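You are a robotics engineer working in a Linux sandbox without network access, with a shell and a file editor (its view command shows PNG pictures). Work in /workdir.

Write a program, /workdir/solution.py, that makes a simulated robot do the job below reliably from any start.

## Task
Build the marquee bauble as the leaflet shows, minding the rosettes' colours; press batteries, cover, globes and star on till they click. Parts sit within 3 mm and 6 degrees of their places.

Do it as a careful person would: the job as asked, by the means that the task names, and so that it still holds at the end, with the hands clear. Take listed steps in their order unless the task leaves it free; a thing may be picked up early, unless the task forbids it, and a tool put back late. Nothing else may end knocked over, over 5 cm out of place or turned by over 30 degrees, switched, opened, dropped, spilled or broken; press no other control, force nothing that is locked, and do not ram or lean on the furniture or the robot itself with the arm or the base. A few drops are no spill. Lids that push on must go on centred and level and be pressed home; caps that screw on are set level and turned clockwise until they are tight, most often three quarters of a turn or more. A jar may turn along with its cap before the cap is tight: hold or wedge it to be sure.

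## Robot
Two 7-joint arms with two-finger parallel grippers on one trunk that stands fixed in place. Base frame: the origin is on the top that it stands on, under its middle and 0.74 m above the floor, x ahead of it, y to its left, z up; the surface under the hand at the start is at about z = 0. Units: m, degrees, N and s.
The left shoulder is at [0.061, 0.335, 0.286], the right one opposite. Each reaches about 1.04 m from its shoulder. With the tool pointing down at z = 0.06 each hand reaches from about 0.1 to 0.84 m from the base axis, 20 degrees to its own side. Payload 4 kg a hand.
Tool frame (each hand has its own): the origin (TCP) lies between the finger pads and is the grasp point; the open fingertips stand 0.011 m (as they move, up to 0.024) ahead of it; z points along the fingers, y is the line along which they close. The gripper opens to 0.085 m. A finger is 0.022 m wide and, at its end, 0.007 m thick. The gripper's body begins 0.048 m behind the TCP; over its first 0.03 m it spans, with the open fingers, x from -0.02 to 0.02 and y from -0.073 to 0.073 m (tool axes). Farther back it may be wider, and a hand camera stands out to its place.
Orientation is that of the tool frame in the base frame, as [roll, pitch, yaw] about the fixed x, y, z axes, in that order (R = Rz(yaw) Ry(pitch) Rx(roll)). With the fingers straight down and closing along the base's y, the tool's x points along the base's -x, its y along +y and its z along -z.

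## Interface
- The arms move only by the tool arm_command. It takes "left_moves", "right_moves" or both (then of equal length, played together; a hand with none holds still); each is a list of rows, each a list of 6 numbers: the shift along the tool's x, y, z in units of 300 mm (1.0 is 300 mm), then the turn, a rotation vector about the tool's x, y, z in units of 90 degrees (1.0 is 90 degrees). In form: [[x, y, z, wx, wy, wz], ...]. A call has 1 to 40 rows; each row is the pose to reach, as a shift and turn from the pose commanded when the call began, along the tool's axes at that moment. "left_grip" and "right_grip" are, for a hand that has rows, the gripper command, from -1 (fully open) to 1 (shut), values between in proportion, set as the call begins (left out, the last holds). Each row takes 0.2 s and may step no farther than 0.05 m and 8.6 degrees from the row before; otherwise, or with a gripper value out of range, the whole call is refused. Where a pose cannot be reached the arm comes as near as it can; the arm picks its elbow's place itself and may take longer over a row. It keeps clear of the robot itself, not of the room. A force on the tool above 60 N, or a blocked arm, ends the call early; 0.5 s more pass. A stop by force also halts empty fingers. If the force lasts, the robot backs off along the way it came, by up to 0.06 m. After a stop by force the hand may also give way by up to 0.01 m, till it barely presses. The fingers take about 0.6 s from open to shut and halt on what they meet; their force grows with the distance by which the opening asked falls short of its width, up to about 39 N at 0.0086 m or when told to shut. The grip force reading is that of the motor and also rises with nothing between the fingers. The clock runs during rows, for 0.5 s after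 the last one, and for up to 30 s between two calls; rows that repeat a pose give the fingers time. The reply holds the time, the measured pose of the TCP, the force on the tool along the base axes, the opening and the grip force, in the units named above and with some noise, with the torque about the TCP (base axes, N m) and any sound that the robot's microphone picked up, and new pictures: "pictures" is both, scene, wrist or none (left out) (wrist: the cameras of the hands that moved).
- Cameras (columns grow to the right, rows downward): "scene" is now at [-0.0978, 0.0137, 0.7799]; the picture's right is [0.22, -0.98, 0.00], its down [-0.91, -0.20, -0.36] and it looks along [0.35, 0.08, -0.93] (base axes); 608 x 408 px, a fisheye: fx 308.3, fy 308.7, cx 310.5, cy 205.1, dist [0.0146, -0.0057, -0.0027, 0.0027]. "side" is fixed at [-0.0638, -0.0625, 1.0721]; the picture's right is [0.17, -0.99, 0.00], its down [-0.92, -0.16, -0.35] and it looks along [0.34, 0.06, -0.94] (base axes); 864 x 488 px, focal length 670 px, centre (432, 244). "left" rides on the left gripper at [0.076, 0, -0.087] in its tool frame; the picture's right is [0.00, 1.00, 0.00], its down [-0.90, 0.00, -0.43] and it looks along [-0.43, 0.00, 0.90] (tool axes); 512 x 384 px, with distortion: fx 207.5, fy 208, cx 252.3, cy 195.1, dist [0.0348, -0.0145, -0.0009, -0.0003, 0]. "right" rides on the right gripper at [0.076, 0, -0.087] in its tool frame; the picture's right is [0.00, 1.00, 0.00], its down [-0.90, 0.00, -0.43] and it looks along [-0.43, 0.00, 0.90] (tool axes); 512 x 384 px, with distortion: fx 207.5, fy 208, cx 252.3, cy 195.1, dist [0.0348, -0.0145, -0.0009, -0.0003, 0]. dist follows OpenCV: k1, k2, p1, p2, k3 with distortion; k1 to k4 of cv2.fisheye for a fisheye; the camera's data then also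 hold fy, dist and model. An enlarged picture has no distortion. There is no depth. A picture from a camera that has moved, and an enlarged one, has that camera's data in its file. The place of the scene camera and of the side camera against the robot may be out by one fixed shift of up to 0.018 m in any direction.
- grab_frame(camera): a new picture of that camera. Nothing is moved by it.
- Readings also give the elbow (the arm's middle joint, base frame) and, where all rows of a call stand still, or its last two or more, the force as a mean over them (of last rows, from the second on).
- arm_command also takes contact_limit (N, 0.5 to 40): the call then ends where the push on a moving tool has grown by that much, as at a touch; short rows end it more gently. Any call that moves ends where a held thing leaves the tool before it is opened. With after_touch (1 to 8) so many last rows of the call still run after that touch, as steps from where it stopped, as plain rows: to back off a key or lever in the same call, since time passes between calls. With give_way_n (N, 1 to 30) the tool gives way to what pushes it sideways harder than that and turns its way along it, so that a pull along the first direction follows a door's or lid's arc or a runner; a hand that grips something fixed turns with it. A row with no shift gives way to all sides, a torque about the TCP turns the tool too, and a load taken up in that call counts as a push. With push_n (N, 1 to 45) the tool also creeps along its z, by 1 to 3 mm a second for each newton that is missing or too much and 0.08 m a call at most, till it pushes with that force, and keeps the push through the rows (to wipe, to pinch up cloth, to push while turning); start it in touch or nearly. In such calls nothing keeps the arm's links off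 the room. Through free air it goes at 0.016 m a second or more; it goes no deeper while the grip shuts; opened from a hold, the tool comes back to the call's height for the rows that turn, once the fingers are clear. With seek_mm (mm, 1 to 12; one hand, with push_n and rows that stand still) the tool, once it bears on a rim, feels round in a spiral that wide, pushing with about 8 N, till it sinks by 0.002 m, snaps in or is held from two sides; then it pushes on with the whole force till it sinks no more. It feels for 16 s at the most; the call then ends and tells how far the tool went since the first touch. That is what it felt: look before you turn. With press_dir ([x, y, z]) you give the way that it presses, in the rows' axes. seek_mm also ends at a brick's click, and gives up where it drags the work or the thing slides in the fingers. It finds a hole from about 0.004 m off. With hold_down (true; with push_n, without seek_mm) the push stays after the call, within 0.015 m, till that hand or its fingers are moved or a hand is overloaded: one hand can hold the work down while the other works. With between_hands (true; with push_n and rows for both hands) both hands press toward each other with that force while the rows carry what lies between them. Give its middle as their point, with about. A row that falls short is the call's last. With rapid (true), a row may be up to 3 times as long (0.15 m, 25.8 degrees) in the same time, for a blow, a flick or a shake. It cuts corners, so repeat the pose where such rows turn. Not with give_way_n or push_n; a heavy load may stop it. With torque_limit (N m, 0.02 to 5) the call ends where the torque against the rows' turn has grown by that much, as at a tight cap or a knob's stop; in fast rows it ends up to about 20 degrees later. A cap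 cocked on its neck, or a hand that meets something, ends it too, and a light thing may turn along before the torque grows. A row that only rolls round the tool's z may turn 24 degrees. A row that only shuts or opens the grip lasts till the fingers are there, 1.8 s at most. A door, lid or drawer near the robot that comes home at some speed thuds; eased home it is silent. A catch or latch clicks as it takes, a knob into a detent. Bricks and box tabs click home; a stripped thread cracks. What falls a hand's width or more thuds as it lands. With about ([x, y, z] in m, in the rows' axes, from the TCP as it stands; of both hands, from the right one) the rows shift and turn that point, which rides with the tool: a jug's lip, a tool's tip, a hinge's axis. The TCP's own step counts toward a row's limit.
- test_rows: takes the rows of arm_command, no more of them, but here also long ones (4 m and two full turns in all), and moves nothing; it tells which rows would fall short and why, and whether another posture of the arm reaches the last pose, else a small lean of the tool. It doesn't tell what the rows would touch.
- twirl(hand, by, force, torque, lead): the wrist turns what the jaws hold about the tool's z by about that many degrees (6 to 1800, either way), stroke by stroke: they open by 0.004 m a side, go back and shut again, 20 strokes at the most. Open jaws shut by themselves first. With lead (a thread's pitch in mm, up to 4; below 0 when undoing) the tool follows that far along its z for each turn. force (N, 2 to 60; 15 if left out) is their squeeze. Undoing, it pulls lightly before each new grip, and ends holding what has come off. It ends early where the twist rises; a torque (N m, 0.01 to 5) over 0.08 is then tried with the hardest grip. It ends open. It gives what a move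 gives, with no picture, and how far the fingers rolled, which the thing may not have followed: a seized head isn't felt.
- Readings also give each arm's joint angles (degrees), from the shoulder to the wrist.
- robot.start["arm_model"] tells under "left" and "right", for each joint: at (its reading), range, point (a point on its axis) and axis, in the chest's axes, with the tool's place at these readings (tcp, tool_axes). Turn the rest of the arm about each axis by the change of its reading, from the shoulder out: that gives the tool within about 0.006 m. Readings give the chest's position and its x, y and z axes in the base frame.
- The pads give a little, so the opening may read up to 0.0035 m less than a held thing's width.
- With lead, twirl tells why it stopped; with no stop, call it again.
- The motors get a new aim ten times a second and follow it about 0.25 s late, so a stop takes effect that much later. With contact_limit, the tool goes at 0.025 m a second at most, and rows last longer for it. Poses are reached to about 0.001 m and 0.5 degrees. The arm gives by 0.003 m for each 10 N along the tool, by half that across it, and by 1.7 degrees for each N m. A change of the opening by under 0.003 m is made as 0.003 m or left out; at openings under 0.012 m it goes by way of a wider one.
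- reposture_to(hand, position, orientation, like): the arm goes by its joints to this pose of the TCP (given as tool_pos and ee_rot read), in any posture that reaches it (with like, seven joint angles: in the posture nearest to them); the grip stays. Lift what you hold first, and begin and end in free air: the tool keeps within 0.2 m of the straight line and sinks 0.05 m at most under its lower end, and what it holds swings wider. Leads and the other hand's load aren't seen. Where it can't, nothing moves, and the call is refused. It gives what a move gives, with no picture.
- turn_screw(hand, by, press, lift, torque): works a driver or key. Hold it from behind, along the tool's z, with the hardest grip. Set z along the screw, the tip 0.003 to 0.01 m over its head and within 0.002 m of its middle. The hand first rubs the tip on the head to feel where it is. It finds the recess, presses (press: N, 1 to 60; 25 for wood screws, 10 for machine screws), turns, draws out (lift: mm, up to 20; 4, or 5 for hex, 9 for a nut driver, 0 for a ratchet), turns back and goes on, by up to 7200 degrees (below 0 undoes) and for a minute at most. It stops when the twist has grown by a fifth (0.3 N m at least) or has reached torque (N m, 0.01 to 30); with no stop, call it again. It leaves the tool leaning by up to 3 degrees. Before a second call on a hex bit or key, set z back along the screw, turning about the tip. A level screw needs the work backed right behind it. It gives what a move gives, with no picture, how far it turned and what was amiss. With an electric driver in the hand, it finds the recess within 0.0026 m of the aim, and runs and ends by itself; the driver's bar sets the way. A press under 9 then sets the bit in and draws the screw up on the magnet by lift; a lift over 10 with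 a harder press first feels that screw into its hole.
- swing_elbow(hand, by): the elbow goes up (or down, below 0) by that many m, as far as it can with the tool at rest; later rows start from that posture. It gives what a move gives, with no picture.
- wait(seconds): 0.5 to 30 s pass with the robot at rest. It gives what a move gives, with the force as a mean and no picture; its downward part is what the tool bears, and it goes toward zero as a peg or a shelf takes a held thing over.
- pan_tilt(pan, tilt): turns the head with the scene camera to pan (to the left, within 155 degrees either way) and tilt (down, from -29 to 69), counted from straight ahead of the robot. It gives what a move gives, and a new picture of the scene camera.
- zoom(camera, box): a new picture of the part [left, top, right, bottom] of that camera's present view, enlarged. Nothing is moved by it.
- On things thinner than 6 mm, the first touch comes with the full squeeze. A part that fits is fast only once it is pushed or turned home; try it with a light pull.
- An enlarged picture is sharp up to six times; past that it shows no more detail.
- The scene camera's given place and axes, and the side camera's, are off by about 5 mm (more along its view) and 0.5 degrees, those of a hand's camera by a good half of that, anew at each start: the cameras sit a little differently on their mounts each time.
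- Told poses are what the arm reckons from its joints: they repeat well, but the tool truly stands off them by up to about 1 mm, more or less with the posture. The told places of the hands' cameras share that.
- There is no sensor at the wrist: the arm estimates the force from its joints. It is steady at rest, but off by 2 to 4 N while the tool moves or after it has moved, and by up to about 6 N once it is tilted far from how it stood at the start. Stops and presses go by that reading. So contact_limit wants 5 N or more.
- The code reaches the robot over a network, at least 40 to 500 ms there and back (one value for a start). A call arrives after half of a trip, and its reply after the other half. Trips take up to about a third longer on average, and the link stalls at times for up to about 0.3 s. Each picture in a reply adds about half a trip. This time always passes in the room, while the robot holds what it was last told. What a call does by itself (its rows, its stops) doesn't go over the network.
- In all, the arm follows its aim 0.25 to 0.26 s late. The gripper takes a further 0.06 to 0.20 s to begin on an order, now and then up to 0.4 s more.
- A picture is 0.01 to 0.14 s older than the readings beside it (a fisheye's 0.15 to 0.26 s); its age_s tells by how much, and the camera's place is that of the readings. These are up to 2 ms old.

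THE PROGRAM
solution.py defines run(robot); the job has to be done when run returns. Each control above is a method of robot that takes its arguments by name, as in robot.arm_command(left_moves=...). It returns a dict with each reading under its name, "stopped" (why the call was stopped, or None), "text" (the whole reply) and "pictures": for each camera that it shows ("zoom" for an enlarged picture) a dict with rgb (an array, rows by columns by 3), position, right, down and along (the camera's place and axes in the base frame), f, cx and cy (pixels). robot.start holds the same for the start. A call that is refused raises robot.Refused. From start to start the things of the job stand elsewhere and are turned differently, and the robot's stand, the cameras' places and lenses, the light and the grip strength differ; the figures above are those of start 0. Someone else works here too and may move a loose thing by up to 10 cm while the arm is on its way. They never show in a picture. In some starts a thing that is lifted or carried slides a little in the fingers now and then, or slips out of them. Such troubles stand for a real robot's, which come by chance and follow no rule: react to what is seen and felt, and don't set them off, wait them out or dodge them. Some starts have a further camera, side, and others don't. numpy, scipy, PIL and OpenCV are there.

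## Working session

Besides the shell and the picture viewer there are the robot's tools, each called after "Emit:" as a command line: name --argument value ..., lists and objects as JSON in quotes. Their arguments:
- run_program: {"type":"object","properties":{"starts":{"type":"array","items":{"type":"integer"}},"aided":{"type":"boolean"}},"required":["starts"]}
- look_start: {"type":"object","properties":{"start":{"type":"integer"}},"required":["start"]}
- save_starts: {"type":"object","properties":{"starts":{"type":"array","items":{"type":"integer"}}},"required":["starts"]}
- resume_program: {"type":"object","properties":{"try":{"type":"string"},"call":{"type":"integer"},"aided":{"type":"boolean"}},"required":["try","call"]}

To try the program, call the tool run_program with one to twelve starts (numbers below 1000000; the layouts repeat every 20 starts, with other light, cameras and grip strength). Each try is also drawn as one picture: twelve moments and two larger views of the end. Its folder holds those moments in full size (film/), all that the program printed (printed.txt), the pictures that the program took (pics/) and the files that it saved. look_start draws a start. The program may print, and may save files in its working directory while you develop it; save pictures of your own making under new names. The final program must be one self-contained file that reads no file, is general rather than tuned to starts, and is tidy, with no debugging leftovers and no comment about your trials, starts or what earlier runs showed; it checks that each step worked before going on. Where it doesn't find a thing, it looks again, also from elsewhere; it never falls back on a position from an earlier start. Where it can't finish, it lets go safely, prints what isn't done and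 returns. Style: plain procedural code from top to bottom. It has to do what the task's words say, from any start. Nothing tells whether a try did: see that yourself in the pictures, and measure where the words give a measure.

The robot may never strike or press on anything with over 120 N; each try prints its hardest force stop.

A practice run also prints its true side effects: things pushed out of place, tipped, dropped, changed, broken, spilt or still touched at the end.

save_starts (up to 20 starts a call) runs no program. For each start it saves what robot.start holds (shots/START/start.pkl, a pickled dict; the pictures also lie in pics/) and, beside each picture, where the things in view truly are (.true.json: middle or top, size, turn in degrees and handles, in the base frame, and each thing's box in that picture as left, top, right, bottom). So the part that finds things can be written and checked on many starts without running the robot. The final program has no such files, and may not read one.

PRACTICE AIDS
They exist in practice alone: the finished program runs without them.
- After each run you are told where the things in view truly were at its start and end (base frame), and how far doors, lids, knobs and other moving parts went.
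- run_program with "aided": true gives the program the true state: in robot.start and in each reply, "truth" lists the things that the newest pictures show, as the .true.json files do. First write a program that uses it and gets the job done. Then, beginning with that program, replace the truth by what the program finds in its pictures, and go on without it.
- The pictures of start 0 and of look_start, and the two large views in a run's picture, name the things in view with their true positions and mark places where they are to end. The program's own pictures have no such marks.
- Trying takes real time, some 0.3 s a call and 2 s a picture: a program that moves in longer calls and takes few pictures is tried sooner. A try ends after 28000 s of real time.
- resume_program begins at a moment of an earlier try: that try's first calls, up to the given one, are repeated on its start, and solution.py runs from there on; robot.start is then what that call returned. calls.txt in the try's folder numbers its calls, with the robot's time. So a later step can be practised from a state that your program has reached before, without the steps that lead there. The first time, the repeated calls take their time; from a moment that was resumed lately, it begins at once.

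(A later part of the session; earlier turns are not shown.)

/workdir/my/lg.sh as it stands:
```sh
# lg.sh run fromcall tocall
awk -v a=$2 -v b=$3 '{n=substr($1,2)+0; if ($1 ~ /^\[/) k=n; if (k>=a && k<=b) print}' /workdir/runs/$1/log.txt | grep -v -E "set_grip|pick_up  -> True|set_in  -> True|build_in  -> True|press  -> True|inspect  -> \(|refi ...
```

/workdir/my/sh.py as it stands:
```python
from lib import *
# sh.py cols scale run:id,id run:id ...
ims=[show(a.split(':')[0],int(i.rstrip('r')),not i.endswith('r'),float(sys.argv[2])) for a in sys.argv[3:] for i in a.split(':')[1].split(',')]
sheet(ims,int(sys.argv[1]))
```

Emit:
run_program --starts '[0,1,3,4,6,7,8,9,10,11,15,18]' --aided true

```text
start 0: the program ran to its end; ended at 1162 s after 928 calls; force stops 0; side effects: none; picture: runs/016_start0/film.png
truly, at the start (base frame, m): plaid insert middle [0.44, 0.363, 0.019], turned -140.0 degrees; paper rosette middle [0.477, -0.19, 0.016], turned -90.0 degrees; paper rosette middle [0.402, -0.265, 0.016], turned -90.0 degrees; paper rosette middle [0.477, -0.34, 0.016], turned -90.0 degrees; paper rosette middle [0.402, -0.34, 0.016], turned -90.0 degrees; paper rosette middle [0.477, -0.265, 0.016], turned -90.0 degrees; paper rosette middle [0.402, -0.19, 0.016], turned -90.0 degrees; light globe middle [0.368, -0.142, 0.019], turned 1.0 degrees; light globe middle [0.435, -0.438, 0.013], turned -112.0 degrees; light globe middle [0.252, -0.144, 0.019], turned -176.0 degrees; light globe middle [0.311, -0.408, 0.019], turned 171.0 degrees; light globe middle [0.302, -0.343, 0.019], turned -144.0 degrees; light globe middle [0.316, -0.195, 0.019], turned -78.0 degrees; glitter star middle [0.136, 0.206, 0.007], turned -148.0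 degrees; battery middle [0.273, 0.32, 0.013], turned -90.0 degrees; battery middle [0.273, 0.23, 0.013], turned -90.0 degrees
truly, at the end (base frame, m): plaid insert middle [0.351, -0.012, 0.029], turned 90.0 degrees; paper rosette middle [0.35, -0.072, 0.024], turned -74.0 degrees; paper rosette middle [0.299, 0.018, 0.024], turned -44.0 degrees; paper rosette middle [0.299, -0.042, 0.024], turned -47.0 degrees; paper rosette middle [0.35, 0.048, 0.024], turned -33.0 degrees; paper rosette middle [0.402, -0.043, 0.024], turned -60.0 degrees; paper rosette middle [0.403, 0.017, 0.024], turned -73.0 degrees; light globe middle [0.402, 0.017, 0.043], turned -81.0 degrees; light globe middle [0.351, 0.047, 0.043], turned 27.0 degrees; light globe middle [0.298, 0.018, 0.043], turned -70.0 degrees; light globe middle [0.298, -0.042, 0.043], turned 17.0 degrees; light globe middle [0.35, -0.073, 0.043], turned -37.0 degrees; light globe middle [0.402, -0.043, 0.043], turned -81.0 degrees; glitter star middle [0.349, -0.013, 0.038], turned 125.0 degrees; battery middle [0.464, -0.014, 0.023], turned -92.0 degrees; battery middle [0.49, -0.014, 0.023], turned -91.0 degrees
The bauble is built.
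t=1162 calls=928 pics=148 cpu=162

start 1: the program ran to its end; ended at 1348 s after 921 calls; force stops 0; side effects: none; picture: runs/016_start1/film.png
truly, at the start (base frame, m): plaid insert middle [0.473, 0.342, 0.021], turned 92.0 degrees; paper rosette middle [0.477, -0.19, 0.016], turned -90.0 degrees; paper rosette middle [0.402, -0.265, 0.016], turned -90.0 degrees; paper rosette middle [0.477, -0.34, 0.016], turned -90.0 degrees; paper rosette middle [0.402, -0.34, 0.016], turned -90.0 degrees; paper rosette middle [0.477, -0.265, 0.016], turned -90.0 degrees; paper rosette middle [0.402, -0.19, 0.016], turned -90.0 degrees; light globe middle [0.346, -0.279, 0.018], turned -65.0 degrees; light globe middle [0.447, -0.448, 0.013], turned -94.0 degrees; light globe middle [0.31, -0.408, 0.018], turned -166.0 degrees; light globe middle [0.282, -0.187, 0.018], turned -10.0 degrees; light globe middle [0.344, -0.355, 0.018], turned -39.0 degrees; light globe middle [0.25, -0.228, 0.018], turned 99.0 degrees; glitter star middle [0.125, 0.093, 0.007], turned -122.0 degrees; battery middle [0.273, 0.32, 0.013], turned -90.0 degrees; battery middle [0.273, 0.23, 0.013], turned -90.0 degrees
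truly, at the end (base frame, m): plaid insert middle [0.351, -0.013, 0.029], turned 90.0 degrees; paper rosette middle [0.35, -0.073, 0.024], turned -73.0 degrees; paper rosette middle [0.403, -0.042, 0.024], turned -61.0 degrees; paper rosette middle [0.299, -0.042, 0.024], turned 17.0 degrees; paper rosette middle [0.351, 0.047, 0.024], turned -44.0 degrees; paper rosette middle [0.298, 0.018, 0.024], turned -36.0 degrees; paper rosette middle [0.403, 0.017, 0.024], turned -73.0 degrees; light globe middle [0.35, -0.073, 0.043], turned 22.0 degrees; light globe middle [0.35, 0.047, 0.043], turned -143.0 degrees; light globe middle [0.402, -0.043, 0.043], turned -61.0 degrees; light globe middle [0.298, -0.043, 0.043], turned -25.0 degrees; light globe middle [0.402, 0.017, 0.043], turned -23.0 degrees; light globe middle [0.298, 0.017, 0.043], turned -55.0 degrees; glitter star middle [0.351, -0.011, 0.038], turned -19.0 degrees; battery middle [0.465, -0.013, 0.023], turned -91.0 degrees; battery middle [0.49, -0.013, 0.023], turned -90.0 degrees
The bauble is built.
t=1348 calls=921 pics=157 cpu=140

start 3: the program ran to its end; ended at 299 s after 220 calls; force stops 0; side effects: none; picture: runs/016_start3/film.png
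truly, at the start (base frame, m): plaid insert middle [0.417, 0.275, 0.024], turned -90.0 degrees; paper rosette middle [0.477, -0.19, 0.016], turned -90.0 degrees; paper rosette middle [0.402, -0.265, 0.016], turned -90.0 degrees; paper rosette middle [0.477, -0.34, 0.016], turned -90.0 degrees; paper rosette middle [0.402, -0.34, 0.016], turned -90.0 degrees; paper rosette middle [0.477, -0.265, 0.016], turned -90.0 degrees; paper rosette middle [0.402, -0.19, 0.016], turned -90.0 degrees; light globe middle [0.29, -0.365, 0.018], turned 161.0 degrees; light globe middle [0.479, -0.439, 0.012], turned -102.0 degrees; light globe middle [0.293, -0.273, 0.018], turned -57.0 degrees; light globe middle [0.345, -0.143, 0.018], turned -169.0 degrees; light globe middle [0.395, -0.405, 0.018], turned -151.0 degrees; light globe middle [0.292, -0.433, 0.012], turned -84.0 degrees; glitter star middle [0.143, 0.018, 0.007], turned 158.0 degrees; battery middle [0.273, 0.32, 0.013], turned -90.0 degrees; battery middle [0.273, 0.23, 0.013], turned -90.0 degrees
truly, at the end (base frame, m): plaid insert middle [0.417, 0.275, 0.024], turned -90.0 degrees; paper rosette middle [0.477, -0.19, 0.016], turned -90.0 degrees; paper rosette middle [0.402, -0.265, 0.016], turned -90.0 degrees; paper rosette middle [0.477, -0.34, 0.016], turned -90.0 degrees; paper rosette middle [0.402, -0.34, 0.016], turned -90.0 degrees; paper rosette middle [0.477, -0.265, 0.016], turned -90.0 degrees; paper rosette middle [0.402, -0.19, 0.016], turned -90.0 degrees; light globe middle [0.29, -0.365, 0.018], turned 161.0 degrees; light globe middle [0.479, -0.439, 0.012], turned -102.0 degrees; light globe middle [0.294, -0.274, 0.018], turned -57.0 degrees; light globe middle [0.345, -0.143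, 0.018], turned -169.0 degrees; light globe middle [0.395, -0.406, 0.018], turned -151.0 degrees; light globe middle [0.292, -0.433, 0.012], turned -84.0 degrees; glitter star middle [0.143, 0.018, 0.007], turned 158.0 degrees; battery middle [0.467, -0.015, 0.023], turned -91.0 degrees; battery middle [0.493, -0.016, 0.023], turned -90.0 degrees
Not done: cover, insert, gold rosette, green rosette, red rosette, gold rosette, green rosette, red rosette, globe, globe, globe, globe, globe, globe, star
t=299 calls=220 pics=60 cpu=65

start 4: the program ran to its end; ended at 1341 s after 965 calls; force stops 0; side effects: none; picture: runs/016_start4/film.png
truly, at the start (base frame, m): plaid insert middle [0.446, 0.359, 0.019], turned 46.0 degrees; paper rosette middle [0.477, -0.19, 0.016], turned -90.0 degrees; paper rosette middle [0.402, -0.265, 0.016], turned -90.0 degrees; paper rosette middle [0.477, -0.34, 0.016], turned -90.0 degrees; paper rosette middle [0.402, -0.34, 0.016], turned -90.0 degrees; paper rosette middle [0.477, -0.265, 0.016], turned -90.0 degrees; paper rosette middle [0.402, -0.19, 0.016], turned -90.0 degrees; light globe middle [0.317, -0.272, 0.018], turned -57.0 degrees; light globe middle [0.359, -0.426, 0.013], turned -119.0 degrees; light globe middle [0.545, -0.328, 0.013], turned -26.0 degrees; light globe middle [0.215, -0.412, 0.012], turned 148.0 degrees; light globe middle [0.442, -0.398, 0.018], turned -108.0 degrees; light globe middle [0.294, -0.369, 0.018], turned -154.0 degrees; glitter star middle [0.115, 0.139, 0.007], turned -140.0 degrees; battery middle [0.273, 0.32, 0.013], turned -90.0 degrees; battery middle [0.273, 0.23, 0.013], turned -90.0 degrees
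truly, at the end (base frame, m): plaid insert middle [0.351, -0.012, 0.029], turned -92.0 degrees; paper rosette middle [0.35, -0.072, 0.024], turned -73.0 degrees; paper rosette middle [0.403, -0.043, 0.024], turned -61.0 degrees; paper rosette middle [0.3, -0.041, 0.024], turned -47.0 degrees; paper rosette middle [0.353, 0.048, 0.024], turned -30.0 degrees; paper rosette middle [0.301, 0.019, 0.024], turned -49.0 degrees; paper rosette middle [0.405, 0.017, 0.024], turned -74.0 degrees; light globe middle [0.405, 0.017, 0.043], turned 22.0 degrees; light globe middle [0.301, 0.02, 0.043], turned -16.0 degrees; light globe middle [0.354, 0.049, 0.043], turned -34.0 degrees; light globe middle [0.351, -0.071, 0.043], turned -68.0 degrees; light globe middle [0.3, -0.04, 0.043], turned -23.0 degrees; light globe middle [0.403, -0.043, 0.043], turned -24.0 degrees; glitter star middle [0.352, -0.014, 0.038], turned -163.0 degrees; battery middle [0.467, -0.015, 0.023], turned -92.0 degrees; battery middle [0.492, -0.015, 0.023], turned -92.0 degrees
The bauble is built.
t=1341 calls=965 pics=166 cpu=134

start 6: the program ran to its end; ended at 531 s after 490 calls; force stops 0; side effects: none; picture: runs/016_start6/film.png
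truly, at the start (base frame, m): plaid insert middle [0.449, 0.4, 0.02], turned 178.0 degrees; paper rosette middle [0.477, -0.14, 0.016], turned -90.0 degrees; paper rosette middle [0.402, -0.215, 0.016], turned -90.0 degrees; paper rosette middle [0.477, -0.29, 0.016], turned -90.0 degrees; paper rosette middle [0.402, -0.29, 0.016], turned -90.0 degrees; paper rosette middle [0.477, -0.215, 0.016], turned -90.0 degrees; paper rosette middle [0.402, -0.14, 0.016], turned -90.0 degrees; light globe middle [0.431, -0.356, 0.018], turned -68.0 degrees; light globe middle [0.331, -0.279, 0.019], turned -1.0 degrees; light globe middle [0.575, -0.221, 0.012], turned -31.0 degrees; light globe middle [0.291, -0.382, 0.012], turned -51.0 degrees; light globe middle [0.217, -0.262, 0.012], turned 167.0 degrees; light globe middle [0.216, -0.127, 0.012], turned 161.0 degrees; glitter star middle [0.166, 0.158, 0.007], turned 10.0 degrees; battery middle [0.273, 0.37, 0.013], turned -90.0 degrees; battery middle [0.273, 0.28, 0.013], turned -90.0 degrees
truly, at the end (base frame, m): plaid insert middle [0.353, 0.035, 0.029], turned 90.0 degrees; paper rosette middle [0.352, -0.024, 0.024], turned -66.0 degrees; paper rosette middle [0.405, 0.005, 0.024], turned -72.0 degrees; paper rosette middle [0.301, 0.006, 0.024], turned -42.0 degrees; paper rosette middle [0.353, 0.096, 0.024], turned -44.0 degrees; paper rosette middle [0.302, 0.066, 0.024], turned -45.0 degrees; paper rosette middle [0.405, 0.066, 0.024], turned -81.0 degrees; light globe middle [0.435, -0.354, 0.018], turned -11.0 degrees; light globe middle [0.331, -0.284, 0.018], turned -63.0 degrees; light globe middle [0.575, -0.221, 0.012], turned -31.0 degrees; light globe middle [0.291, -0.382, 0.012],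 turned -51.0 degrees; light globe middle [0.217, -0.262, 0.012], turned 167.0 degrees; light globe middle [0.216, -0.127, 0.012], turned 161.0 degrees; glitter star middle [0.166, 0.158, 0.007], turned 10.0 degrees; battery middle [0.467, 0.035, 0.023], turned -90.0 degrees; battery middle [0.493, 0.035, 0.023], turned -91.0 degrees
Not done: red rosette, globe, globe, globe, globe, globe, globe, star
t=531 calls=490 pics=112 cpu=89

start 7: the program ran to its end; ended at 1160 s after 803 calls; force stops 0; side effects: none; picture: runs/016_start7/film.png
truly, at the start (base frame, m): plaid insert middle [0.407, 0.486, 0.018], turned -2.0 degrees; paper rosette middle [0.477, -0.09, 0.016], turned -90.0 degrees; paper rosette middle [0.402, -0.165, 0.016], turned -90.0 degrees; paper rosette middle [0.477, -0.24, 0.016], turned -90.0 degrees; paper rosette middle [0.402, -0.24, 0.016], turned -90.0 degrees; paper rosette middle [0.477, -0.165, 0.016], turned -90.0 degrees; paper rosette middle [0.402, -0.09, 0.016], turned -90.0 degrees; light globe middle [0.251, -0.066, 0.018], turned 91.0 degrees; light globe middle [0.223, 0.046, 0.014], turned 163.0 degrees; light globe middle [0.324, -0.124, 0.018], turned 18.0 degrees; light globe middle [0.268, -0.159, 0.018], turned 47.0 degrees; light globe middle [0.268, -0.272, 0.018], turned 103.0 degrees; light globe middle [0.336, -0.299, 0.018], turned -67.0 degrees; glitter star middle [0.332, 0.322, 0.013], turned 49.0 degrees; battery middle [0.273, 0.42, 0.013], turned -90.0 degrees; battery middle [0.273, 0.33, 0.013], turned -90.0 degrees
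truly, at the end (base frame, m): plaid insert middle [0.352, 0.088, 0.029], turned -91.0 degrees; paper rosette middle [0.351, 0.028, 0.024], turned -75.0 degrees; paper rosette middle [0.403, 0.056, 0.024], turned -76.0 degrees; paper rosette middle [0.405, 0.116, 0.024], turned -58.0 degrees; paper rosette middle [0.353, 0.146, 0.024], turned -47.0 degrees; paper rosette middle [0.301, 0.119, 0.024], turned -57.0 degrees; paper rosette middle [0.3, 0.059, 0.024], turned -75.0 degrees; light globe middle [0.405, 0.116, 0.043], turned 81.0 degrees; light globe middle [0.302, 0.118, 0.043], turned -68.0 degrees; light globe middle [0.404, 0.056, 0.043], turned 43.0 degrees; light globe middle [0.351, 0.027, 0.043], turned -57.0 degrees; light globe middle [0.3, 0.058, 0.043], turned -54.0 degrees; light globe middle [0.354, 0.147, 0.043], turned -67.0 degrees; glitter star middle [0.35, 0.089, 0.038], turned 53.0 degrees; battery middle [0.467, 0.084, 0.023], turned -92.0 degrees; battery middle [0.493, 0.084, 0.023], turned -92.0 degrees
The bauble is built.
t=1160 calls=803 pics=137 cpu=127

start 8: the program ran to its end; ended at 1105 s after 1025 calls; force stops 0; side effects: none; picture: runs/016_start8/film.png
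truly, at the start (base frame, m): plaid insert middle [0.446, 0.354, 0.019], turned 67.0 degrees; paper rosette middle [0.477, -0.19, 0.016], turned -90.0 degrees; paper rosette middle [0.402, -0.265, 0.016], turned -90.0 degrees; paper rosette middle [0.477, -0.34, 0.016], turned -90.0 degrees; paper rosette middle [0.402, -0.34, 0.016], turned -90.0 degrees; paper rosette middle [0.477, -0.265, 0.016], turned -90.0 degrees; paper rosette middle [0.402, -0.19, 0.016], turned -90.0 degrees; light globe middle [0.315, -0.16, 0.018], turned 115.0 degrees; light globe middle [0.388, -0.411, 0.018], turned -98.0 degrees; light globe middle [0.353, -0.268, 0.018], turned -59.0 degrees; light globe middle [0.259, -0.16, 0.018], turned 123.0 degrees; light globe middle [0.541, -0.398, 0.012], turned -16.0 degrees; light globe middle [0.246, -0.369, 0.018], turned -141.0 degrees; glitter star middle [0.183, 0.099, 0.007], turned -112.0 degrees; battery middle [0.273, 0.32, 0.013], turned -90.0 degrees; battery middle [0.273, 0.23, 0.013], turned -90.0 degrees
truly, at the end (base frame, m): plaid insert middle [0.181, 0.099, 0.026], turned -3.0 degrees; paper rosette middle [0.12, 0.102, 0.019], turned -164.0 degrees; paper rosette middle [0.147, 0.049, 0.02], turned -164.0 degrees; paper rosette middle [0.208, 0.046, 0.022], turned -137.0 degrees; paper rosette middle [0.24, 0.096, 0.024], turned -137.0 degrees; paper rosette middle [0.213, 0.149, 0.023], turned -147.0 degrees; paper rosette middle [0.153, 0.152, 0.02], turned -150.0 degrees; light globe middle [0.119, 0.102, 0.039], turned 153.0 degrees; light globe middle [0.212, 0.149, 0.042], turned -132.0 degrees; light globe middle [0.207, 0.045, 0.042], turned -69.0 degrees; light globe middle [0.147, 0.049, 0.04],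 turned -11.0 degrees; light globe middle [0.239, 0.096, 0.043], turned -77.0 degrees; light globe middle [0.152, 0.152, 0.04], turned -115.0 degrees; glitter star middle [0.183, 0.098, 0.036], turned -111.0 degrees; battery middle [0.174, -0.015, 0.021], turned 177.0 degrees; battery middle [0.173, -0.041, 0.021], turned 176.0 degrees
Not done: star
t=1105 calls=1025 pics=183 cpu=190

start 9: the program ran to its end; ended at 276 s after 210 calls; force stops 0; side effects: none; picture: runs/016_start9/film.png
truly, at the start (base frame, m): plaid insert middle [0.481, 0.336, 0.021], turned 97.0 degrees; paper rosette middle [0.477, -0.19, 0.016], turned -90.0 degrees; paper rosette middle [0.402, -0.265, 0.016], turned -90.0 degrees; paper rosette middle [0.477, -0.34, 0.016], turned -90.0 degrees; paper rosette middle [0.402, -0.34, 0.016], turned -90.0 degrees; paper rosette middle [0.477, -0.265, 0.016], turned -90.0 degrees; paper rosette middle [0.402, -0.19, 0.016], turned -90.0 degrees; light globe middle [0.353, -0.143, 0.018], turned 67.0 degrees; light globe middle [0.218, -0.337, 0.012], turned -149.0 degrees; light globe middle [0.484, -0.451, 0.012], turned -137.0 degrees; light globe middle [0.35, -0.321, 0.018], turned 146.0 degrees; light globe middle [0.374, -0.408, 0.018], turned -88.0 degrees; light globe middle [0.236, -0.263, 0.018], turned -161.0 degrees; glitter star middle [0.315, 0.166, 0.013], turned 77.0 degrees; battery middle [0.273, 0.32, 0.013], turned -90.0 degrees; battery middle [0.273, 0.23, 0.013], turned -90.0 degrees
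truly, at the end (base frame, m): plaid insert middle [0.481, 0.336, 0.021], turned 97.0 degrees; paper rosette middle [0.477, -0.19, 0.016], turned -90.0 degrees; paper rosette middle [0.402, -0.265, 0.016], turned -90.0 degrees; paper rosette middle [0.477, -0.34, 0.016], turned -90.0 degrees; paper rosette middle [0.402, -0.34, 0.016], turned -90.0 degrees; paper rosette middle [0.477, -0.265, 0.016], turned -90.0 degrees; paper rosette middle [0.402, -0.19, 0.016], turned -90.0 degrees; light globe middle [0.353, -0.143, 0.018], turned 67.0 degrees; light globe middle [0.218, -0.337, 0.012], turned -149.0 degrees; light globe middle [0.484, -0.451, 0.012], turned -137.0 degrees; light globe middle [0.35, -0.321, 0.018], turned 146.0 degrees; light globe middle [0.375, -0.408, 0.018], turned -88.0 degrees; light globe middle [0.236, -0.264, 0.018], turned -161.0 degrees; glitter star middle [0.315, 0.165, 0.013], turned 77.0 degrees; battery middle [0.467, -0.017, 0.023], turned -91.0 degrees; battery middle [0.493, -0.017, 0.023], turned -91.0 degrees
Not done: cover, insert, gold rosette, green rosette, red rosette, gold rosette, green rosette, red rosette, globe, globe, globe, globe, globe, globe, star
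t=275 calls=210 pics=57 cpu=67

start 10: the program ran to its end; ended at 920 s after 792 calls; force stops 0; side effects: none; picture: runs/016_start10/film.png
truly, at the start (base frame, m): plaid insert middle [0.477, 0.34, 0.021], turned 66.0 degrees; paper rosette middle [0.477, -0.19, 0.016], turned -90.0 degrees; paper rosette middle [0.402, -0.265, 0.016], turned -90.0 degrees; paper rosette middle [0.477, -0.34, 0.016], turned -90.0 degrees; paper rosette middle [0.402, -0.34, 0.016], turned -90.0 degrees; paper rosette middle [0.477, -0.265, 0.016], turned -90.0 degrees; paper rosette middle [0.402, -0.19, 0.016], turned -90.0 degrees; light globe middle [0.297, -0.371, 0.019], turned -77.0 degrees; light globe middle [0.224, -0.4, 0.014], turned -172.0 degrees; light globe middle [0.216, -0.22, 0.013], turned 172.0 degrees; light globe middle [0.418, -0.43, 0.013], turned -79.0 degrees; light globe middle [0.203, -0.083, 0.012], turned -122.0 degrees; light globe middle [0.316, -0.298, 0.019], turned -145.0 degrees; glitter star middle [0.12, -0.006, 0.007], turned -35.0 degrees; battery middle [0.273, 0.32, 0.013], turned -90.0 degrees; battery middle [0.273, 0.23, 0.013], turned -90.0 degrees
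truly, at the end (base frame, m): plaid insert middle [0.352, -0.018, 0.029], turned 91.0 degrees; paper rosette middle [0.353, -0.077, 0.024], turned -68.0 degrees; paper rosette middle [0.3, 0.012, 0.024], turned -41.0 degrees; paper rosette middle [0.301, -0.049, 0.024], turned -42.0 degrees; paper rosette middle [0.35, 0.042, 0.024], turned -43.0 degrees; paper rosette middle [0.403, -0.047, 0.024], turned -62.0 degrees; paper rosette middle [0.403, 0.013, 0.024], turned -71.0 degrees; light globe middle [0.403, 0.013, 0.043], turned -81.0 degrees; light globe middle [0.3, -0.048, 0.043], turned -68.0 degrees; light globe middle [0.352, -0.078, 0.043], turned 100.0 degrees; light globe middle [0.351, 0.042, 0.043], turned 141.0 degrees; light globe middle [0.3, 0.012, 0.043], turned 22.0 degrees; light globe middle [0.404, -0.047, 0.043], turned -23.0 degrees; glitter star middle [0.352, -0.015, 0.038], turned -18.0 degrees; battery middle [0.466, -0.016, 0.024], turned -89.0 degrees; battery middle [0.492, -0.016, 0.023], turned -91.0 degrees
The bauble is built.
t=920 calls=792 pics=126 cpu=127

start 11: the program ran to its end; ended at 984 s after 896 calls; force stops 0; side effects: none; picture: runs/016_start11/film.png
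truly, at the start (base frame, m): plaid insert middle [0.411, 0.279, 0.022], turned -165.0 degrees; paper rosette middle [0.477, -0.24, 0.016], turned -90.0 degrees; paper rosette middle [0.402, -0.315, 0.016], turned -90.0 degrees; paper rosette middle [0.477, -0.39, 0.016], turned -90.0 degrees; paper rosette middle [0.402, -0.39, 0.016], turned -90.0 degrees; paper rosette middle [0.477, -0.315, 0.016], turned -90.0 degrees; paper rosette middle [0.402, -0.24, 0.016], turned -90.0 degrees; light globe middle [0.293, -0.206, 0.019], turned 106.0 degrees; light globe middle [0.287, -0.471, 0.017], turned -90.0 degrees; light globe middle [0.35, -0.312, 0.019], turned 157.0 degrees; light globe middle [0.434, -0.499, 0.012], turned -63.0 degrees; light globe middle [0.503, -0.458, 0.019], turned -24.0 degrees; light globe middle [0.215, -0.349, 0.012], turned 151.0 degrees; glitter star middle [0.238, 0.07, 0.013], turned -170.0 degrees; battery middle [0.273, 0.27, 0.013], turned -90.0 degrees; battery middle [0.273, 0.18, 0.013], turned -90.0 degrees
truly, at the end (base frame, m): plaid insert middle [0.352, -0.066, 0.029], turned 90.0 degrees; paper rosette middle [0.352, -0.125, 0.024], turned -72.0 degrees; paper rosette middle [0.404, -0.096, 0.024], turned -57.0 degrees; paper rosette middle [0.301, -0.096, 0.024], turned -44.0 degrees; paper rosette middle [0.351, -0.006, 0.024], turned -30.0 degrees; paper rosette middle [0.3, -0.036, 0.024], turned -48.0 degrees; paper rosette middle [0.404, -0.035, 0.024], turned -60.0 degrees; light globe middle [0.404, -0.036, 0.043], turned -39.0 degrees; light globe middle [0.352, -0.006, 0.043], turned 70.0 degrees; light globe middle [0.404, -0.096, 0.043], turned -38.0 degrees; light globe middle [0.3, -0.036, 0.043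], turned 23.0 degrees; light globe middle [0.3, -0.096, 0.043], turned -10.0 degrees; light globe middle [0.352, -0.126, 0.043], turned -84.0 degrees; glitter star middle [0.354, -0.066, 0.038], turned -90.0 degrees; battery middle [0.466, -0.066, 0.023], turned -90.0 degrees; battery middle [0.492, -0.066, 0.023], turned -90.0 degrees
The bauble is built.
t=984 calls=896 pics=147 cpu=141

start 15: the program ran to its end; ended at 1120 s after 856 calls; force stops 0; side effects: none; picture: runs/016_start15/film.png
truly, at the start (base frame, m): plaid insert middle [0.418, 0.447, 0.02], turned 170.0 degrees; paper rosette middle [0.477, -0.09, 0.016], turned -90.0 degrees; paper rosette middle [0.402, -0.165, 0.016], turned -90.0 degrees; paper rosette middle [0.477, -0.24, 0.016], turned -90.0 degrees; paper rosette middle [0.402, -0.24, 0.016], turned -90.0 degrees; paper rosette middle [0.477, -0.165, 0.016], turned -90.0 degrees; paper rosette middle [0.402, -0.09, 0.016], turned -90.0 degrees; light globe middle [0.218, 0.028, 0.012], turned 131.0 degrees; light globe middle [0.345, -0.075, 0.018], turned -174.0 degrees; light globe middle [0.351, -0.273, 0.018], turned -18.0 degrees; light globe middle [0.541, -0.282, 0.013], turned -40.0 degrees; light globe middle [0.278, -0.212, 0.018], turned 17.0 degrees; light globe middle [0.274, -0.284, 0.018], turned 101.0 degrees; glitter star middle [0.172, 0.368, 0.007], turned -148.0 degrees; battery middle [0.273, 0.42, 0.013], turned -90.0 degrees; battery middle [0.273, 0.33, 0.013], turned -90.0 degrees
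truly, at the end (base frame, m): plaid insert middle [0.352, 0.087, 0.029], turned 89.0 degrees; paper rosette middle [0.351, 0.027, 0.024], turned -73.0 degrees; paper rosette middle [0.404, 0.056, 0.024], turned -62.0 degrees; paper rosette middle [0.3, 0.057, 0.024], turned -49.0 degrees; paper rosette middle [0.352, 0.146, 0.024], turned -44.0 degrees; paper rosette middle [0.3, 0.117, 0.024], turned -48.0 degrees; paper rosette middle [0.404, 0.116, 0.024], turned -77.0 degrees; light globe middle [0.3, 0.116, 0.043], turned 20.0 degrees; light globe middle [0.3, 0.056, 0.043], turned -7.0 degrees; light globe middle [0.404, 0.055, 0.043], turned -7.0 degrees; light globe middle [0.353, 0.146, 0.043], turned -14.0 degrees; light globe middle [0.404, 0.115, 0.043], turned -8.0 degrees; light globe middle [0.352, 0.026, 0.043], turned -8.0 degrees; glitter star middle [0.353, 0.085, 0.038], turned -163.0 degrees; battery middle [0.466, 0.085, 0.023], turned -91.0 degrees; battery middle [0.492, 0.085, 0.023], turned -91.0 degrees
The bauble is built.
t=1119 calls=856 pics=139 cpu=144

start 18: the program ran to its end; ended at 938 s after 817 calls; force stops 1, the hardest at 60 N; side effects: none; picture: runs/016_start18/film.png
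truly, at the start (base frame, m): plaid insert middle [0.474, 0.349, 0.02], turned -14.0 degrees; paper rosette middle [0.477, -0.19, 0.016], turned -90.0 degrees; paper rosette middle [0.402, -0.265, 0.016], turned -90.0 degrees; paper rosette middle [0.477, -0.34, 0.016], turned -90.0 degrees; paper rosette middle [0.402, -0.34, 0.016], turned -90.0 degrees; paper rosette middle [0.477, -0.265, 0.016], turned -90.0 degrees; paper rosette middle [0.402, -0.19, 0.016], turned -90.0 degrees; light globe middle [0.266, -0.448, 0.012], turned -90.0 degrees; light globe middle [0.526, -0.289, 0.019], turned 111.0 degrees; light globe middle [0.403, -0.432, 0.013], turned -131.0 degrees; light globe middle [0.246, -0.316, 0.019], turned 121.0 degrees; light globe middle [0.264, -0.164, 0.019], turned -25.0 degrees; light globe middle [0.329, -0.454, 0.013], turned -60.0 degrees; glitter star middle [0.124, 0.227, 0.007], turned -88.0 degrees; battery middle [0.273, 0.32, 0.013], turned -90.0 degrees; battery middle [0.273, 0.23, 0.013], turned -90.0 degrees
truly, at the end (base frame, m): plaid insert middle [0.349, -0.019, 0.029], turned -89.0 degrees; paper rosette middle [0.35, -0.079, 0.024], turned -74.0 degrees; paper rosette middle [0.402, -0.048, 0.024], turned -57.0 degrees; paper rosette middle [0.298, -0.05, 0.024], turned -46.0 degrees; paper rosette middle [0.349, 0.041, 0.024], turned -57.0 degrees; paper rosette middle [0.297, 0.011, 0.024], turned -46.0 degrees; paper rosette middle [0.402, 0.012, 0.024], turned -62.0 degrees; light globe middle [0.299, -0.049, 0.043], turned 84.0 degrees; light globe middle [0.298, 0.011, 0.043], turned -23.0 degrees; light globe middle [0.349, 0.042, 0.043], turned -23.0 degrees; light globe middle [0.402, -0.047, 0.043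], turned -37.0 degrees; light globe middle [0.402, 0.013, 0.043], turned -98.0 degrees; light globe middle [0.351, -0.078, 0.043], turned 82.0 degrees; glitter star middle [0.35, -0.021, 0.038], turned -161.0 degrees; battery middle [0.464, -0.017, 0.023], turned -90.0 degrees; battery middle [0.49, -0.016, 0.023], turned -90.0 degrees
The bauble is built.
t=938 calls=817 pics=130 cpu=129
```

```bash
cd /workdir; sh my/lg.sh 016_start3 95 260 150 | head -50; echo; sh my/lg.sh 016_start9 95 200 150 | head -30
```

```text
[96] feel -> 8.1 l err[0.7 -0.8] at [467. -15.2 58.7]y-90.5l[-0. -0.3] F[1.5 2.6 1.4] o0.0 q7 75 
[97] ~ {'push_n': 12} [467.6 -15.6 54.1] F [0.7 4.4 10.5] heard: snap 
[99] survey 
[104] build_in cover [126.8 0. 35.5]y0.0l[0. 0.]
[104] pick_up cover [471.1 130.4 14.]y0.0l[-2.2 -0.3] False
[105] plan_grasp -> (left,[470.1 130.3 40.5]y-180.0l[-2.2 -0.3],0.0281,14.1) 
[108] refit -> ([471.7 133.8 18.6]y-0.2l[-1.5 0.],1) (pic108) 
[109] plan_grasp -> (left,[471. 133.8 45.1]y179.8l[-1.5 0.],0.0281,14.1) 
[111] refit -> ([471.6 133.8 16.8]y-0.1l[-0.5 0.1],0.903) (pic108,pic111) 
[112] plan_grasp -> (left,[471.4 133.8 43.3]y179.9l[-0.5 0.1],0.0281,14.1) 
[116] feel -> -0.34 l err[-0.2 0.1] at [471.2 133.9 43.]y179.9l[-0.4 0.] F[1.6 0.7 3.1] o28.1 q7 158 
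[119] set_in [126.8 0. 35.5]y0.0l[0. 0.]
[122] sight_seat -> True [352.2 -13.8 0.]y-0.5l[-0. 0.] q0.70 pic[122] 
[125] sight_held -> pic125 q0.72 n2 in [-2.7 0.4 27.4] now [481.6 -13.5 54.5]y-0.4l[2.3 -0.1] 
[128] feel -> 7.32 l err[0.4 -0.6] at [475.5 -15.8 64.1]y179.8l[-2.2 0.1] F[-0.6 2.7 4.] o14.0 q7 142 
[130] press left [479.3 -15.4 46.8]
[135] feel -> 10.8 l err[0.4 -0.5] at [479.7 -15.9 71.6]y179.9l[0.2 0.1] F[-0.4 2.6 4.] o0.0 q7 143 
[136] ~ {'push_n': 12} [480.3 -16. 71.5] F [-0.9 3.3 13.1] None 
[137] ~ {'push_n': 20} [481.1 -16.9 69.7] F [-2.2 4.9 20.5] None 
[138] ~ {'push_n': 28} [481.2 -17. 69.7] F [-3.8 5.2 27.1] None 
[139] ~ {'push_n': 36} [481.4 -17.1 69.7] F [-6.2 7.2 35.6] None 
[140] ~ {'push_n': 45} [481.5 -17.3 69.6] F [-8.8 10. 46.4] None 
[141] ~ {'push_n': 45} [481.7 -17.4 69.5] F [-7.9 10.1 46.3] None 
[143] press -> False 
[143] set_in -> False 
[143] pick_up cover [479.3 -15.4 36.8]y-0.6l[0.2 0.1] False
[144] plan_grasp -> (left,[479.4 -15.4 63.3]y179.4l[0.2 0.1],0.0281,14.1) 
[145] refit -> ([475.7 -15.3 21.8]y89.5l[0.1 -0.1],0.701) (pic145) 
[145] plan_grasp -> None 
[145] plan_grasp -> None 
[145] pick_up -> False 
[145] pick_up cover [183.1 -682.2 8.]y-0.5l[0. -0.] False
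[147] plan_grasp -> (right,[183.1 -682.2 34.5]y-0.5l[0. -0.],0.0281,14.1) 
[150] inspect -> None 
[151] inspect -> None 
[151] pick_up -> False 
[151] pick_up cover [703.3 -691.8 8.]y90.2l[-0.3 0.1] False
[151] plan_grasp -> None 
[151] plan_grasp -> None 
[151] pick_up -> False 
[151] survey 
[155] pick_up cover [494.4 -21.8 14.]y-0.2l[-0.1 -0.] False
[155] plan_grasp -> None 
[155] plan_grasp -> None 
[155] pick_up -> False 
[155] pick_up cover [183.4 -682.2 8.]y-0.6l[0.1 -0.1] False
[156] plan_grasp -> (right,[183.5 -682.3 34.5]y-0.6l[0.1 -0.1],0.0281,14.1) 
[159] inspect -> None 
[160] inspect -> None 
[160] pick_up -> False 

[96] feel -> 7.66 l err[0.5 0.4] at [467.2 -13.4 59.7]y-90.8l[-0.1 0.] F[-2.6 1.3 0.6] o0.0 q7 37 
[97] ~ {'push_n': 12} [468. -13.7 54.7] F [-2.9 3. 9.2] heard: snap 
[99] survey 
[104] build_in cover [126.8 0. 35.5]y0.0l[0. 0.]
[104] pick_up cover [394.9 122. 14.]y-0.5l[-1.2 -0.2] False
[105] plan_grasp -> (left,[394.4 122. 40.5]y179.5l[-1.2 -0.2],0.0281,14.1) 
[108] refit -> ([397.2 123.2 10.8]y-0.3l[-0.4 -0.],1) (pic108) 
[109] plan_grasp -> (left,[397. 123.2 37.3]y179.7l[-0.4 -0.],0.0281,14.1) 
[111] refit -> ([397.8 123.1 9.7]y-0.3l[0.5 0.],0.888) (pic108,pic111) 
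[112] plan_grasp -> (left,[398.1 123.2 36.2]y179.7l[0.5 0.],0.0281,14.1) 
[116] feel -> 0.644 l err[0.7 0.1] at [398.8 123.3 36.9]y179.9l[0.5 -0.] F[-1.5 1.2 1.7] o28.0 q7 121 
[119] set_in [126.8 0. 35.5]y0.0l[0. 0.]
[122] sight_seat -> True [352. -15.3 0.]y-0.2l[-0. -0.] q0.70 pic[122] 
[125] sight_held -> pic125 q0.76 n12 in [7.6 -0.1 28.4] now [472.1 -15.5 53.9]y-0.2l[-0. -0.1] 
[128] feel -> 5.48 l err[-0.2 -0.4] at [486.1 -16.2 63.4]y179.8l[0. 0.1] F[-1.1 0.4 1.1] o14.0 q7 122 
[130] press left [478.5 -16.3 45.]
[135] feel -> 11.6 l err[0.9 0.1] at [479.4 -16.2 70.6]y179.8l[0. 0.1] F[-1.3 1.2 1.3] o0.0 q7 122 
[136] ~ {'push_n': 12} [479.3 -16.2 70.5] F [-2.6 3.5 11.1] None 
[137] ~ {'push_n': 20} [479.4 -16.3 70.5] F [-5.5 6.3 21.4] None 
[138] ~ {'push_n': 28} [479.5 -16.5 70.4] F [-7. 8. 28.3] None 
[139] ~ {'push_n': 36} [479.7 -16.6 70.4] F [-8.6 8.6 35.1] None 
[140] ~ {'push_n': 45} [479.9 -17.1 70.1] F [-11.3 11.1 45.3] None 
[141] ~ {'push_n': 45} [480.1 -17.4 70.1] F [-11.3 11.2 45.4] None 
[143] press -> False 
[143] set_in -> False 
[143] pick_up cover [478.5 -16.3 35.]y-0.3l[0.1 0.2] False
[144] plan_grasp -> (left,[478.5 -16.2 61.5]y179.7l[0.1 0.2],0.0281,14.1) 
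[145] refit -> ([477.6 -16.7 19.6]y89.6l[0.1 0.],0.696) (pic145) 
[145] inspect -> None 
[146] inspect -> None 
```

```bash
cd /workdir; grep -n "build_in star" runs/016_start8/log.txt; n=$(grep "build_in star" runs/016_start8/log.txt | head -1 | sed -E 's/^\[([0-9]+).*/\1/'); sh my/lg.sh 016_start8 $n $((n+130)) 170 | head -70
```

```text
629:[880 t946] build_in star [ 0.  0. 46.]y0.0l[0. 0.]
[880] build_in star [0. 0. 46.]y0.0l[0. 0.]
[880] pick_up star [179.8 98.7 14.]y50.6l[-0.1 -0.] False
[881] plan_grasp -> (left,[179.6 95.5 27.5]y176.6l[-0.1 -0.],0.0574,43.4) 
[884] refit -> ([181.5 98.9 14.5]y50.5l[0.2 0.],0.986) (pic884) 
[885] plan_grasp -> (left,[181.4 95.7 28.]y176.5l[0.2 0.],0.0574,43.4) 
[887] refit -> ([181.5 99. 14.5]y50.6l[0.6 -0.2],0.954) (pic884,pic887) 
[888] plan_grasp -> (left,[181.5 95.8 28.]y176.6l[0.6 -0.2],0.0574,43.4) 
[892] feel -> -0.408 l err[-0.2 0.3] at [181.3 96.1 27.6]y177.0l[0.6 -0.7] F[-0.1 1.7 2.5] o57.7 q7 63 
[895] set_in [0. 0. 46.]y0.0l[0. 0.]
[900] sight_seat -> True [355.9 -15.6 0.]y0.2l[-0. 0.] q0.82 pic[900] 
[903] sight_held -> pic903 q0.72 n1 in [0.4 2.7 13.2] now [356.7 -15.9 67.6]y145.2l[0.1 -0.5] 
[906] ~ {} [358.2 -14.9 62.9] F [-0.9 0.4 -3.8] heard: snap stopped in row 3 (left hand): the force on the tool changed by as much
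[906] feel -> 9.71 l err[-0.5 0.2] at [358.2 -14.9 62.9]y-90.2l[0.6 0.4] F[-0.9 0.4 -3.8] o43.7 q7 24 
[911] sight_seat -> False [355.9 -15.6 0.]y0.2l[-0. 0.] q0.10 pic[911] 
[915] find_tray -> True [476.7 698. 0.]y48.9l[-0. -0.] cpu2
[917] sight_seat -> False [476.7 698. 0.]y48.9l[-0. -0.] q0.15 pic[917] 
[917] put_down [181.3 96.1 27.6]y177.0l[0.6 -0.7]
[920] feel -> 15.9 l err[-0.3 0.6] at [181. 96.7 43.]y177.1l[1.1 -1.] F[-0.3 -0.2 1.4] o43.1 q7 76 
[922] set_in -> False 
[922] pick_up star [180.5 99.6 29.8]y51.6l[0.7 -0.4] True
[923] plan_grasp -> (left,[180.6 96.3 43.3]y177.6l[0.7 -0.4],0.0574,43.4) 
[925] refit -> ([181. 98.8 44.1]y51.4l[-0.8 0.4],0.901) (pic925) 
[926] refit -> ([181.5 99.3 42.4]y46.4l[-7.2 12.3],0.795) (pic926) 
[926] inspect -> None 
[927] inspect -> None 
[927] pick_up -> False 
[927] survey 
[931] pick_up star [189.3 103.4 14.]y51.0l[-0.3 -0.1] False
[932] plan_grasp -> (left,[189.1 100.2 27.5]y177.0l[-0.3 -0.1],0.0574,43.4) 
[935] refit -> ([180.8 98.6 45.1]y51.3l[-0.4 -0.],0.975) (pic935) 
[935] inspect -> None 
[936] inspect -> None 
[936] pick_up -> False 
[936] pick_up star [142.9 150. 14.]y17.5l[-0. -0.] False
[939] plan_grasp -> (right,[144.8 147.4 27.5]y-144.5l[-0. -0.],0.0574,43.4) 
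[942] refit -> ([181.1 99.1 41.6]y51.3l[-6.6 -13.2],0.781) (pic942) 
[942] inspect -> None 
[943] inspect -> None 
[943] pick_up -> False 
[943] pick_up star [161.8 -6.7 14.]y26.9l[0.1 0.] False
[944] plan_grasp -> (right,[164.1 -8.9 27.5]y-135.1l[0.1 0.],0.0574,43.4) 
[947] inspect -> None 
[948] inspect -> None 
[948] pick_up -> False 
[948] pick_up star [157.7 -53.9 14.]y47.7l[-0.1 0.] False
[949] plan_grasp -> (right,[156.1 -51.2 27.5]y-150.3l[-0.1 0.],0.0574,43.4) 
[952] inspect -> None 
[953] inspect -> None 
[953] pick_up -> False 
[953] sweep (star)
[993] pick_up star [189.1 110.5 14.]y52.3l[0.2 -0.1] False
[995] plan_grasp -> (left,[189. 107.2 27.5]y178.3l[0.2 -0.1],0.0574,43.4) 
[998] refit -> ([180.8 98.7 45.2]y51.2l[-0.2 0.2],0.964) (pic998) 
[998] inspect -> None 
[999] inspect -> None 
[999] pick_up -> False 
[999] pick_up star [163.4 4. 14.]y19.2l[-0.1 -0.] False
[1000] plan_grasp -> (left,[161.6 1.4 27.5]y145.2l[-0.1 -0.],0.0574,43.4) 
[1003] inspect -> None 
[1004] inspect -> None 
[1004] pick_up -> False 
[1004] survey 
[1008] pick_up star [189.3 103.4 14.]y51.1l[-0.3 -0.1] False
[1009] plan_grasp -> (left,[189.1 100.1 27.5]y177.1l[-0.3 -0.1],0.0574,43.4) 
```

```bash
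cd /workdir/my; python3 sh.py 3 1 016_start3:108,111,125 016_start9:108,111,125; cd ..; for s in 0 1 4 6 7 8 10 11 15 18; do n=$(grep "build_in cover" runs/016_start$s/log.txt | head -1 | sed -E 's/^\[([0-9]+).*/\1/'); echo start $s; sh my/lg.sh 016_start$s $n $((n+27)) 170 | grep -E "refit|sight_held|sight_seat"| head -5; done
```

```text
start 0
[107] refit -> ([471.2 133.5 17.6]y-0.0l[-1. -0.2],1) (pic107) 
[110] refit -> ([471.4 133.5 16.3]y0.0l[0.2 -0.2],1) (pic107,pic110) 
[121] sight_seat -> True [351.9 -14. -0.]y-0.1l[-0. 0.] q0.96 pic[121] 
[124] sight_held -> pic124 q0.74 n2 in [-2. 0.4 28.5] now [480.8 -14. 54.1]y0.1l[1.5 0.] 
start 1
[109] refit -> ([450.6 142.6 19.4]y0.5l[-2.2 -0.],0.88) (pic109) 
[112] refit -> ([449.9 142.5 17.3]y0.7l[-10.6 -0.],0.874) (pic109,pic112) 
[124] sight_seat -> True [351.5 -14.1 0.]y-0.3l[-0. -0.] q0.74 pic[124] 
[127] sight_held -> pic127 q0.75 n2 in [-2.7 0.2 29.1] now [481.6 -14.9 54.4]y-0.1l[1.7 0.2] 
start 4
[107] refit -> ([448.3 173.8 14.5]y153.0l[-0.3 1.1],0.981) (pic107) 
[110] refit -> ([448.2 173.8 14.1]y153.0l[-0.3 3.4],0.973) (pic107,pic110) 
[121] sight_seat -> True [352.6 -15.2 -0.]y-0.2l[-0. -0.] q0.75 pic[121] 
[124] sight_held -> pic124 q0.70 n1 in [-0.5 1. 26.5] now [479.5 -16.6 55.7]y179.7l[-0.5 0.2] 
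start 6
[107] refit -> ([472.4 183.9 18.8]y0.4l[0.6 0.1],0.998) (pic107) 
[110] refit -> ([472.4 183.9 17.3]y0.3l[0.2 0.],0.992) (pic107,pic110) 
[121] sight_seat -> True [353.6 34.6 0.]y0.0l[-0. 0.] q0.71 pic[121] 
[124] sight_held -> pic124 q0.74 n1 in [0.1 -0.1 27.3] now [479.8 35.1 54.1]y0.2l[-0. 0.] 
start 7
[107] refit -> ([472. 233.9 18.3]y-0.1l[0.4 -0.],0.999) (pic107) 
[110] refit -> ([472.2 234.2 16.7]y-0.1l[0.8 -0.2],0.997) (pic107,pic110) 
[121] sight_seat -> True [353.7 85.8 0.]y-0.5l[-0. -0.] q0.75 pic[121] 
[124] sight_held -> pic124 q0.76 n1 in [-0.1 -0.2 27.1] now [480.8 85. 53.7]y-0.9l[-0.3 0.3] 
start 8
[112] refit -> ([459.3 148.7 18.5]y127.5l[0.1 -0.1],0.996) (pic112) 
[115] refit -> ([459.1 148.8 17.8]y127.5l[-0.3 0.6],0.992) (pic112,pic115) 
[126] sight_seat -> True [354.2 -15.3 0.]y-0.2l[-0. -0.] q0.72 pic[126] 
[129] sight_held -> pic129 q0.77 n2 in [-0.5 0.6 28.2] now [480.3 -15.4 53.8]y-179.7l[0.9 -0.] 
start 10
[107] refit -> ([471.6 133.2 17.4]y0.0l[-1.3 -0.1],0.996) (pic107) 
[110] refit -> ([471.6 133.3 15.5]y0.0l[-0.2 -0.1],0.907) (pic107,pic110) 
[121] sight_seat -> True [353.3 -15. -0.]y-0.2l[-0. -0.] q0.94 pic[121] 
[124] sight_held -> pic124 q0.72 n1 in [-2.9 0.2 26.] now [482.5 -14.5 55.4]y-0.1l[-0.1 -0.1] 
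start 11
[112] refit -> ([442. 81.8 18.1]y11.4l[-2.4 -0.5],0.947) (pic112) 
[115] refit -> ([441.7 81.5 15.5]y11.6l[-7.6 -0.2],0.92) (pic112,pic115) 
[127] sight_seat -> True [353.4 -64.6 -0.]y-0.5l[-0. -0.] q0.69 pic[127] 
[130] sight_held -> pic130 q0.76 n2 in [-2.7 -0.3 28.] now [482.6 -66.1 54.1]y-0.3l[0.9 -0.2] 
start 15
[105] refit -> ([410.3 271. 11.3]y112.7l[-0. 0.2],1) (pic105) 
[108] refit -> ([410.2 271.1 10.3]y112.7l[-0.2 0.8],0.997) (pic105,pic108) 
[119] sight_seat -> True [352.3 83.7 0.]y-0.4l[-0. -0.] q0.69 pic[119] 
[122] sight_held -> pic122 q0.76 n2 in [-0.8 0.2 28.] now [478. 82. 53.7]y179.4l[1.9 0.1] 
start 18
[111] refit -> ([383.8 165.3 10.3]y116.0l[0.4 -0.],1) (pic111) 
[114] refit -> ([383.6 165.4 9.8]y116.1l[0. 0.6],0.997) (pic111,pic114) 
[125] sight_seat -> True [352.4 -15.3 -0.]y-0.1l[-0. -0.] q0.88 pic[125] 
[128] sight_held -> pic128 q0.84 n1 in [-0.6 0.4 27.] now [479.2 -15.1 53.3]y179.7l[-0.1 -0.2] 
```

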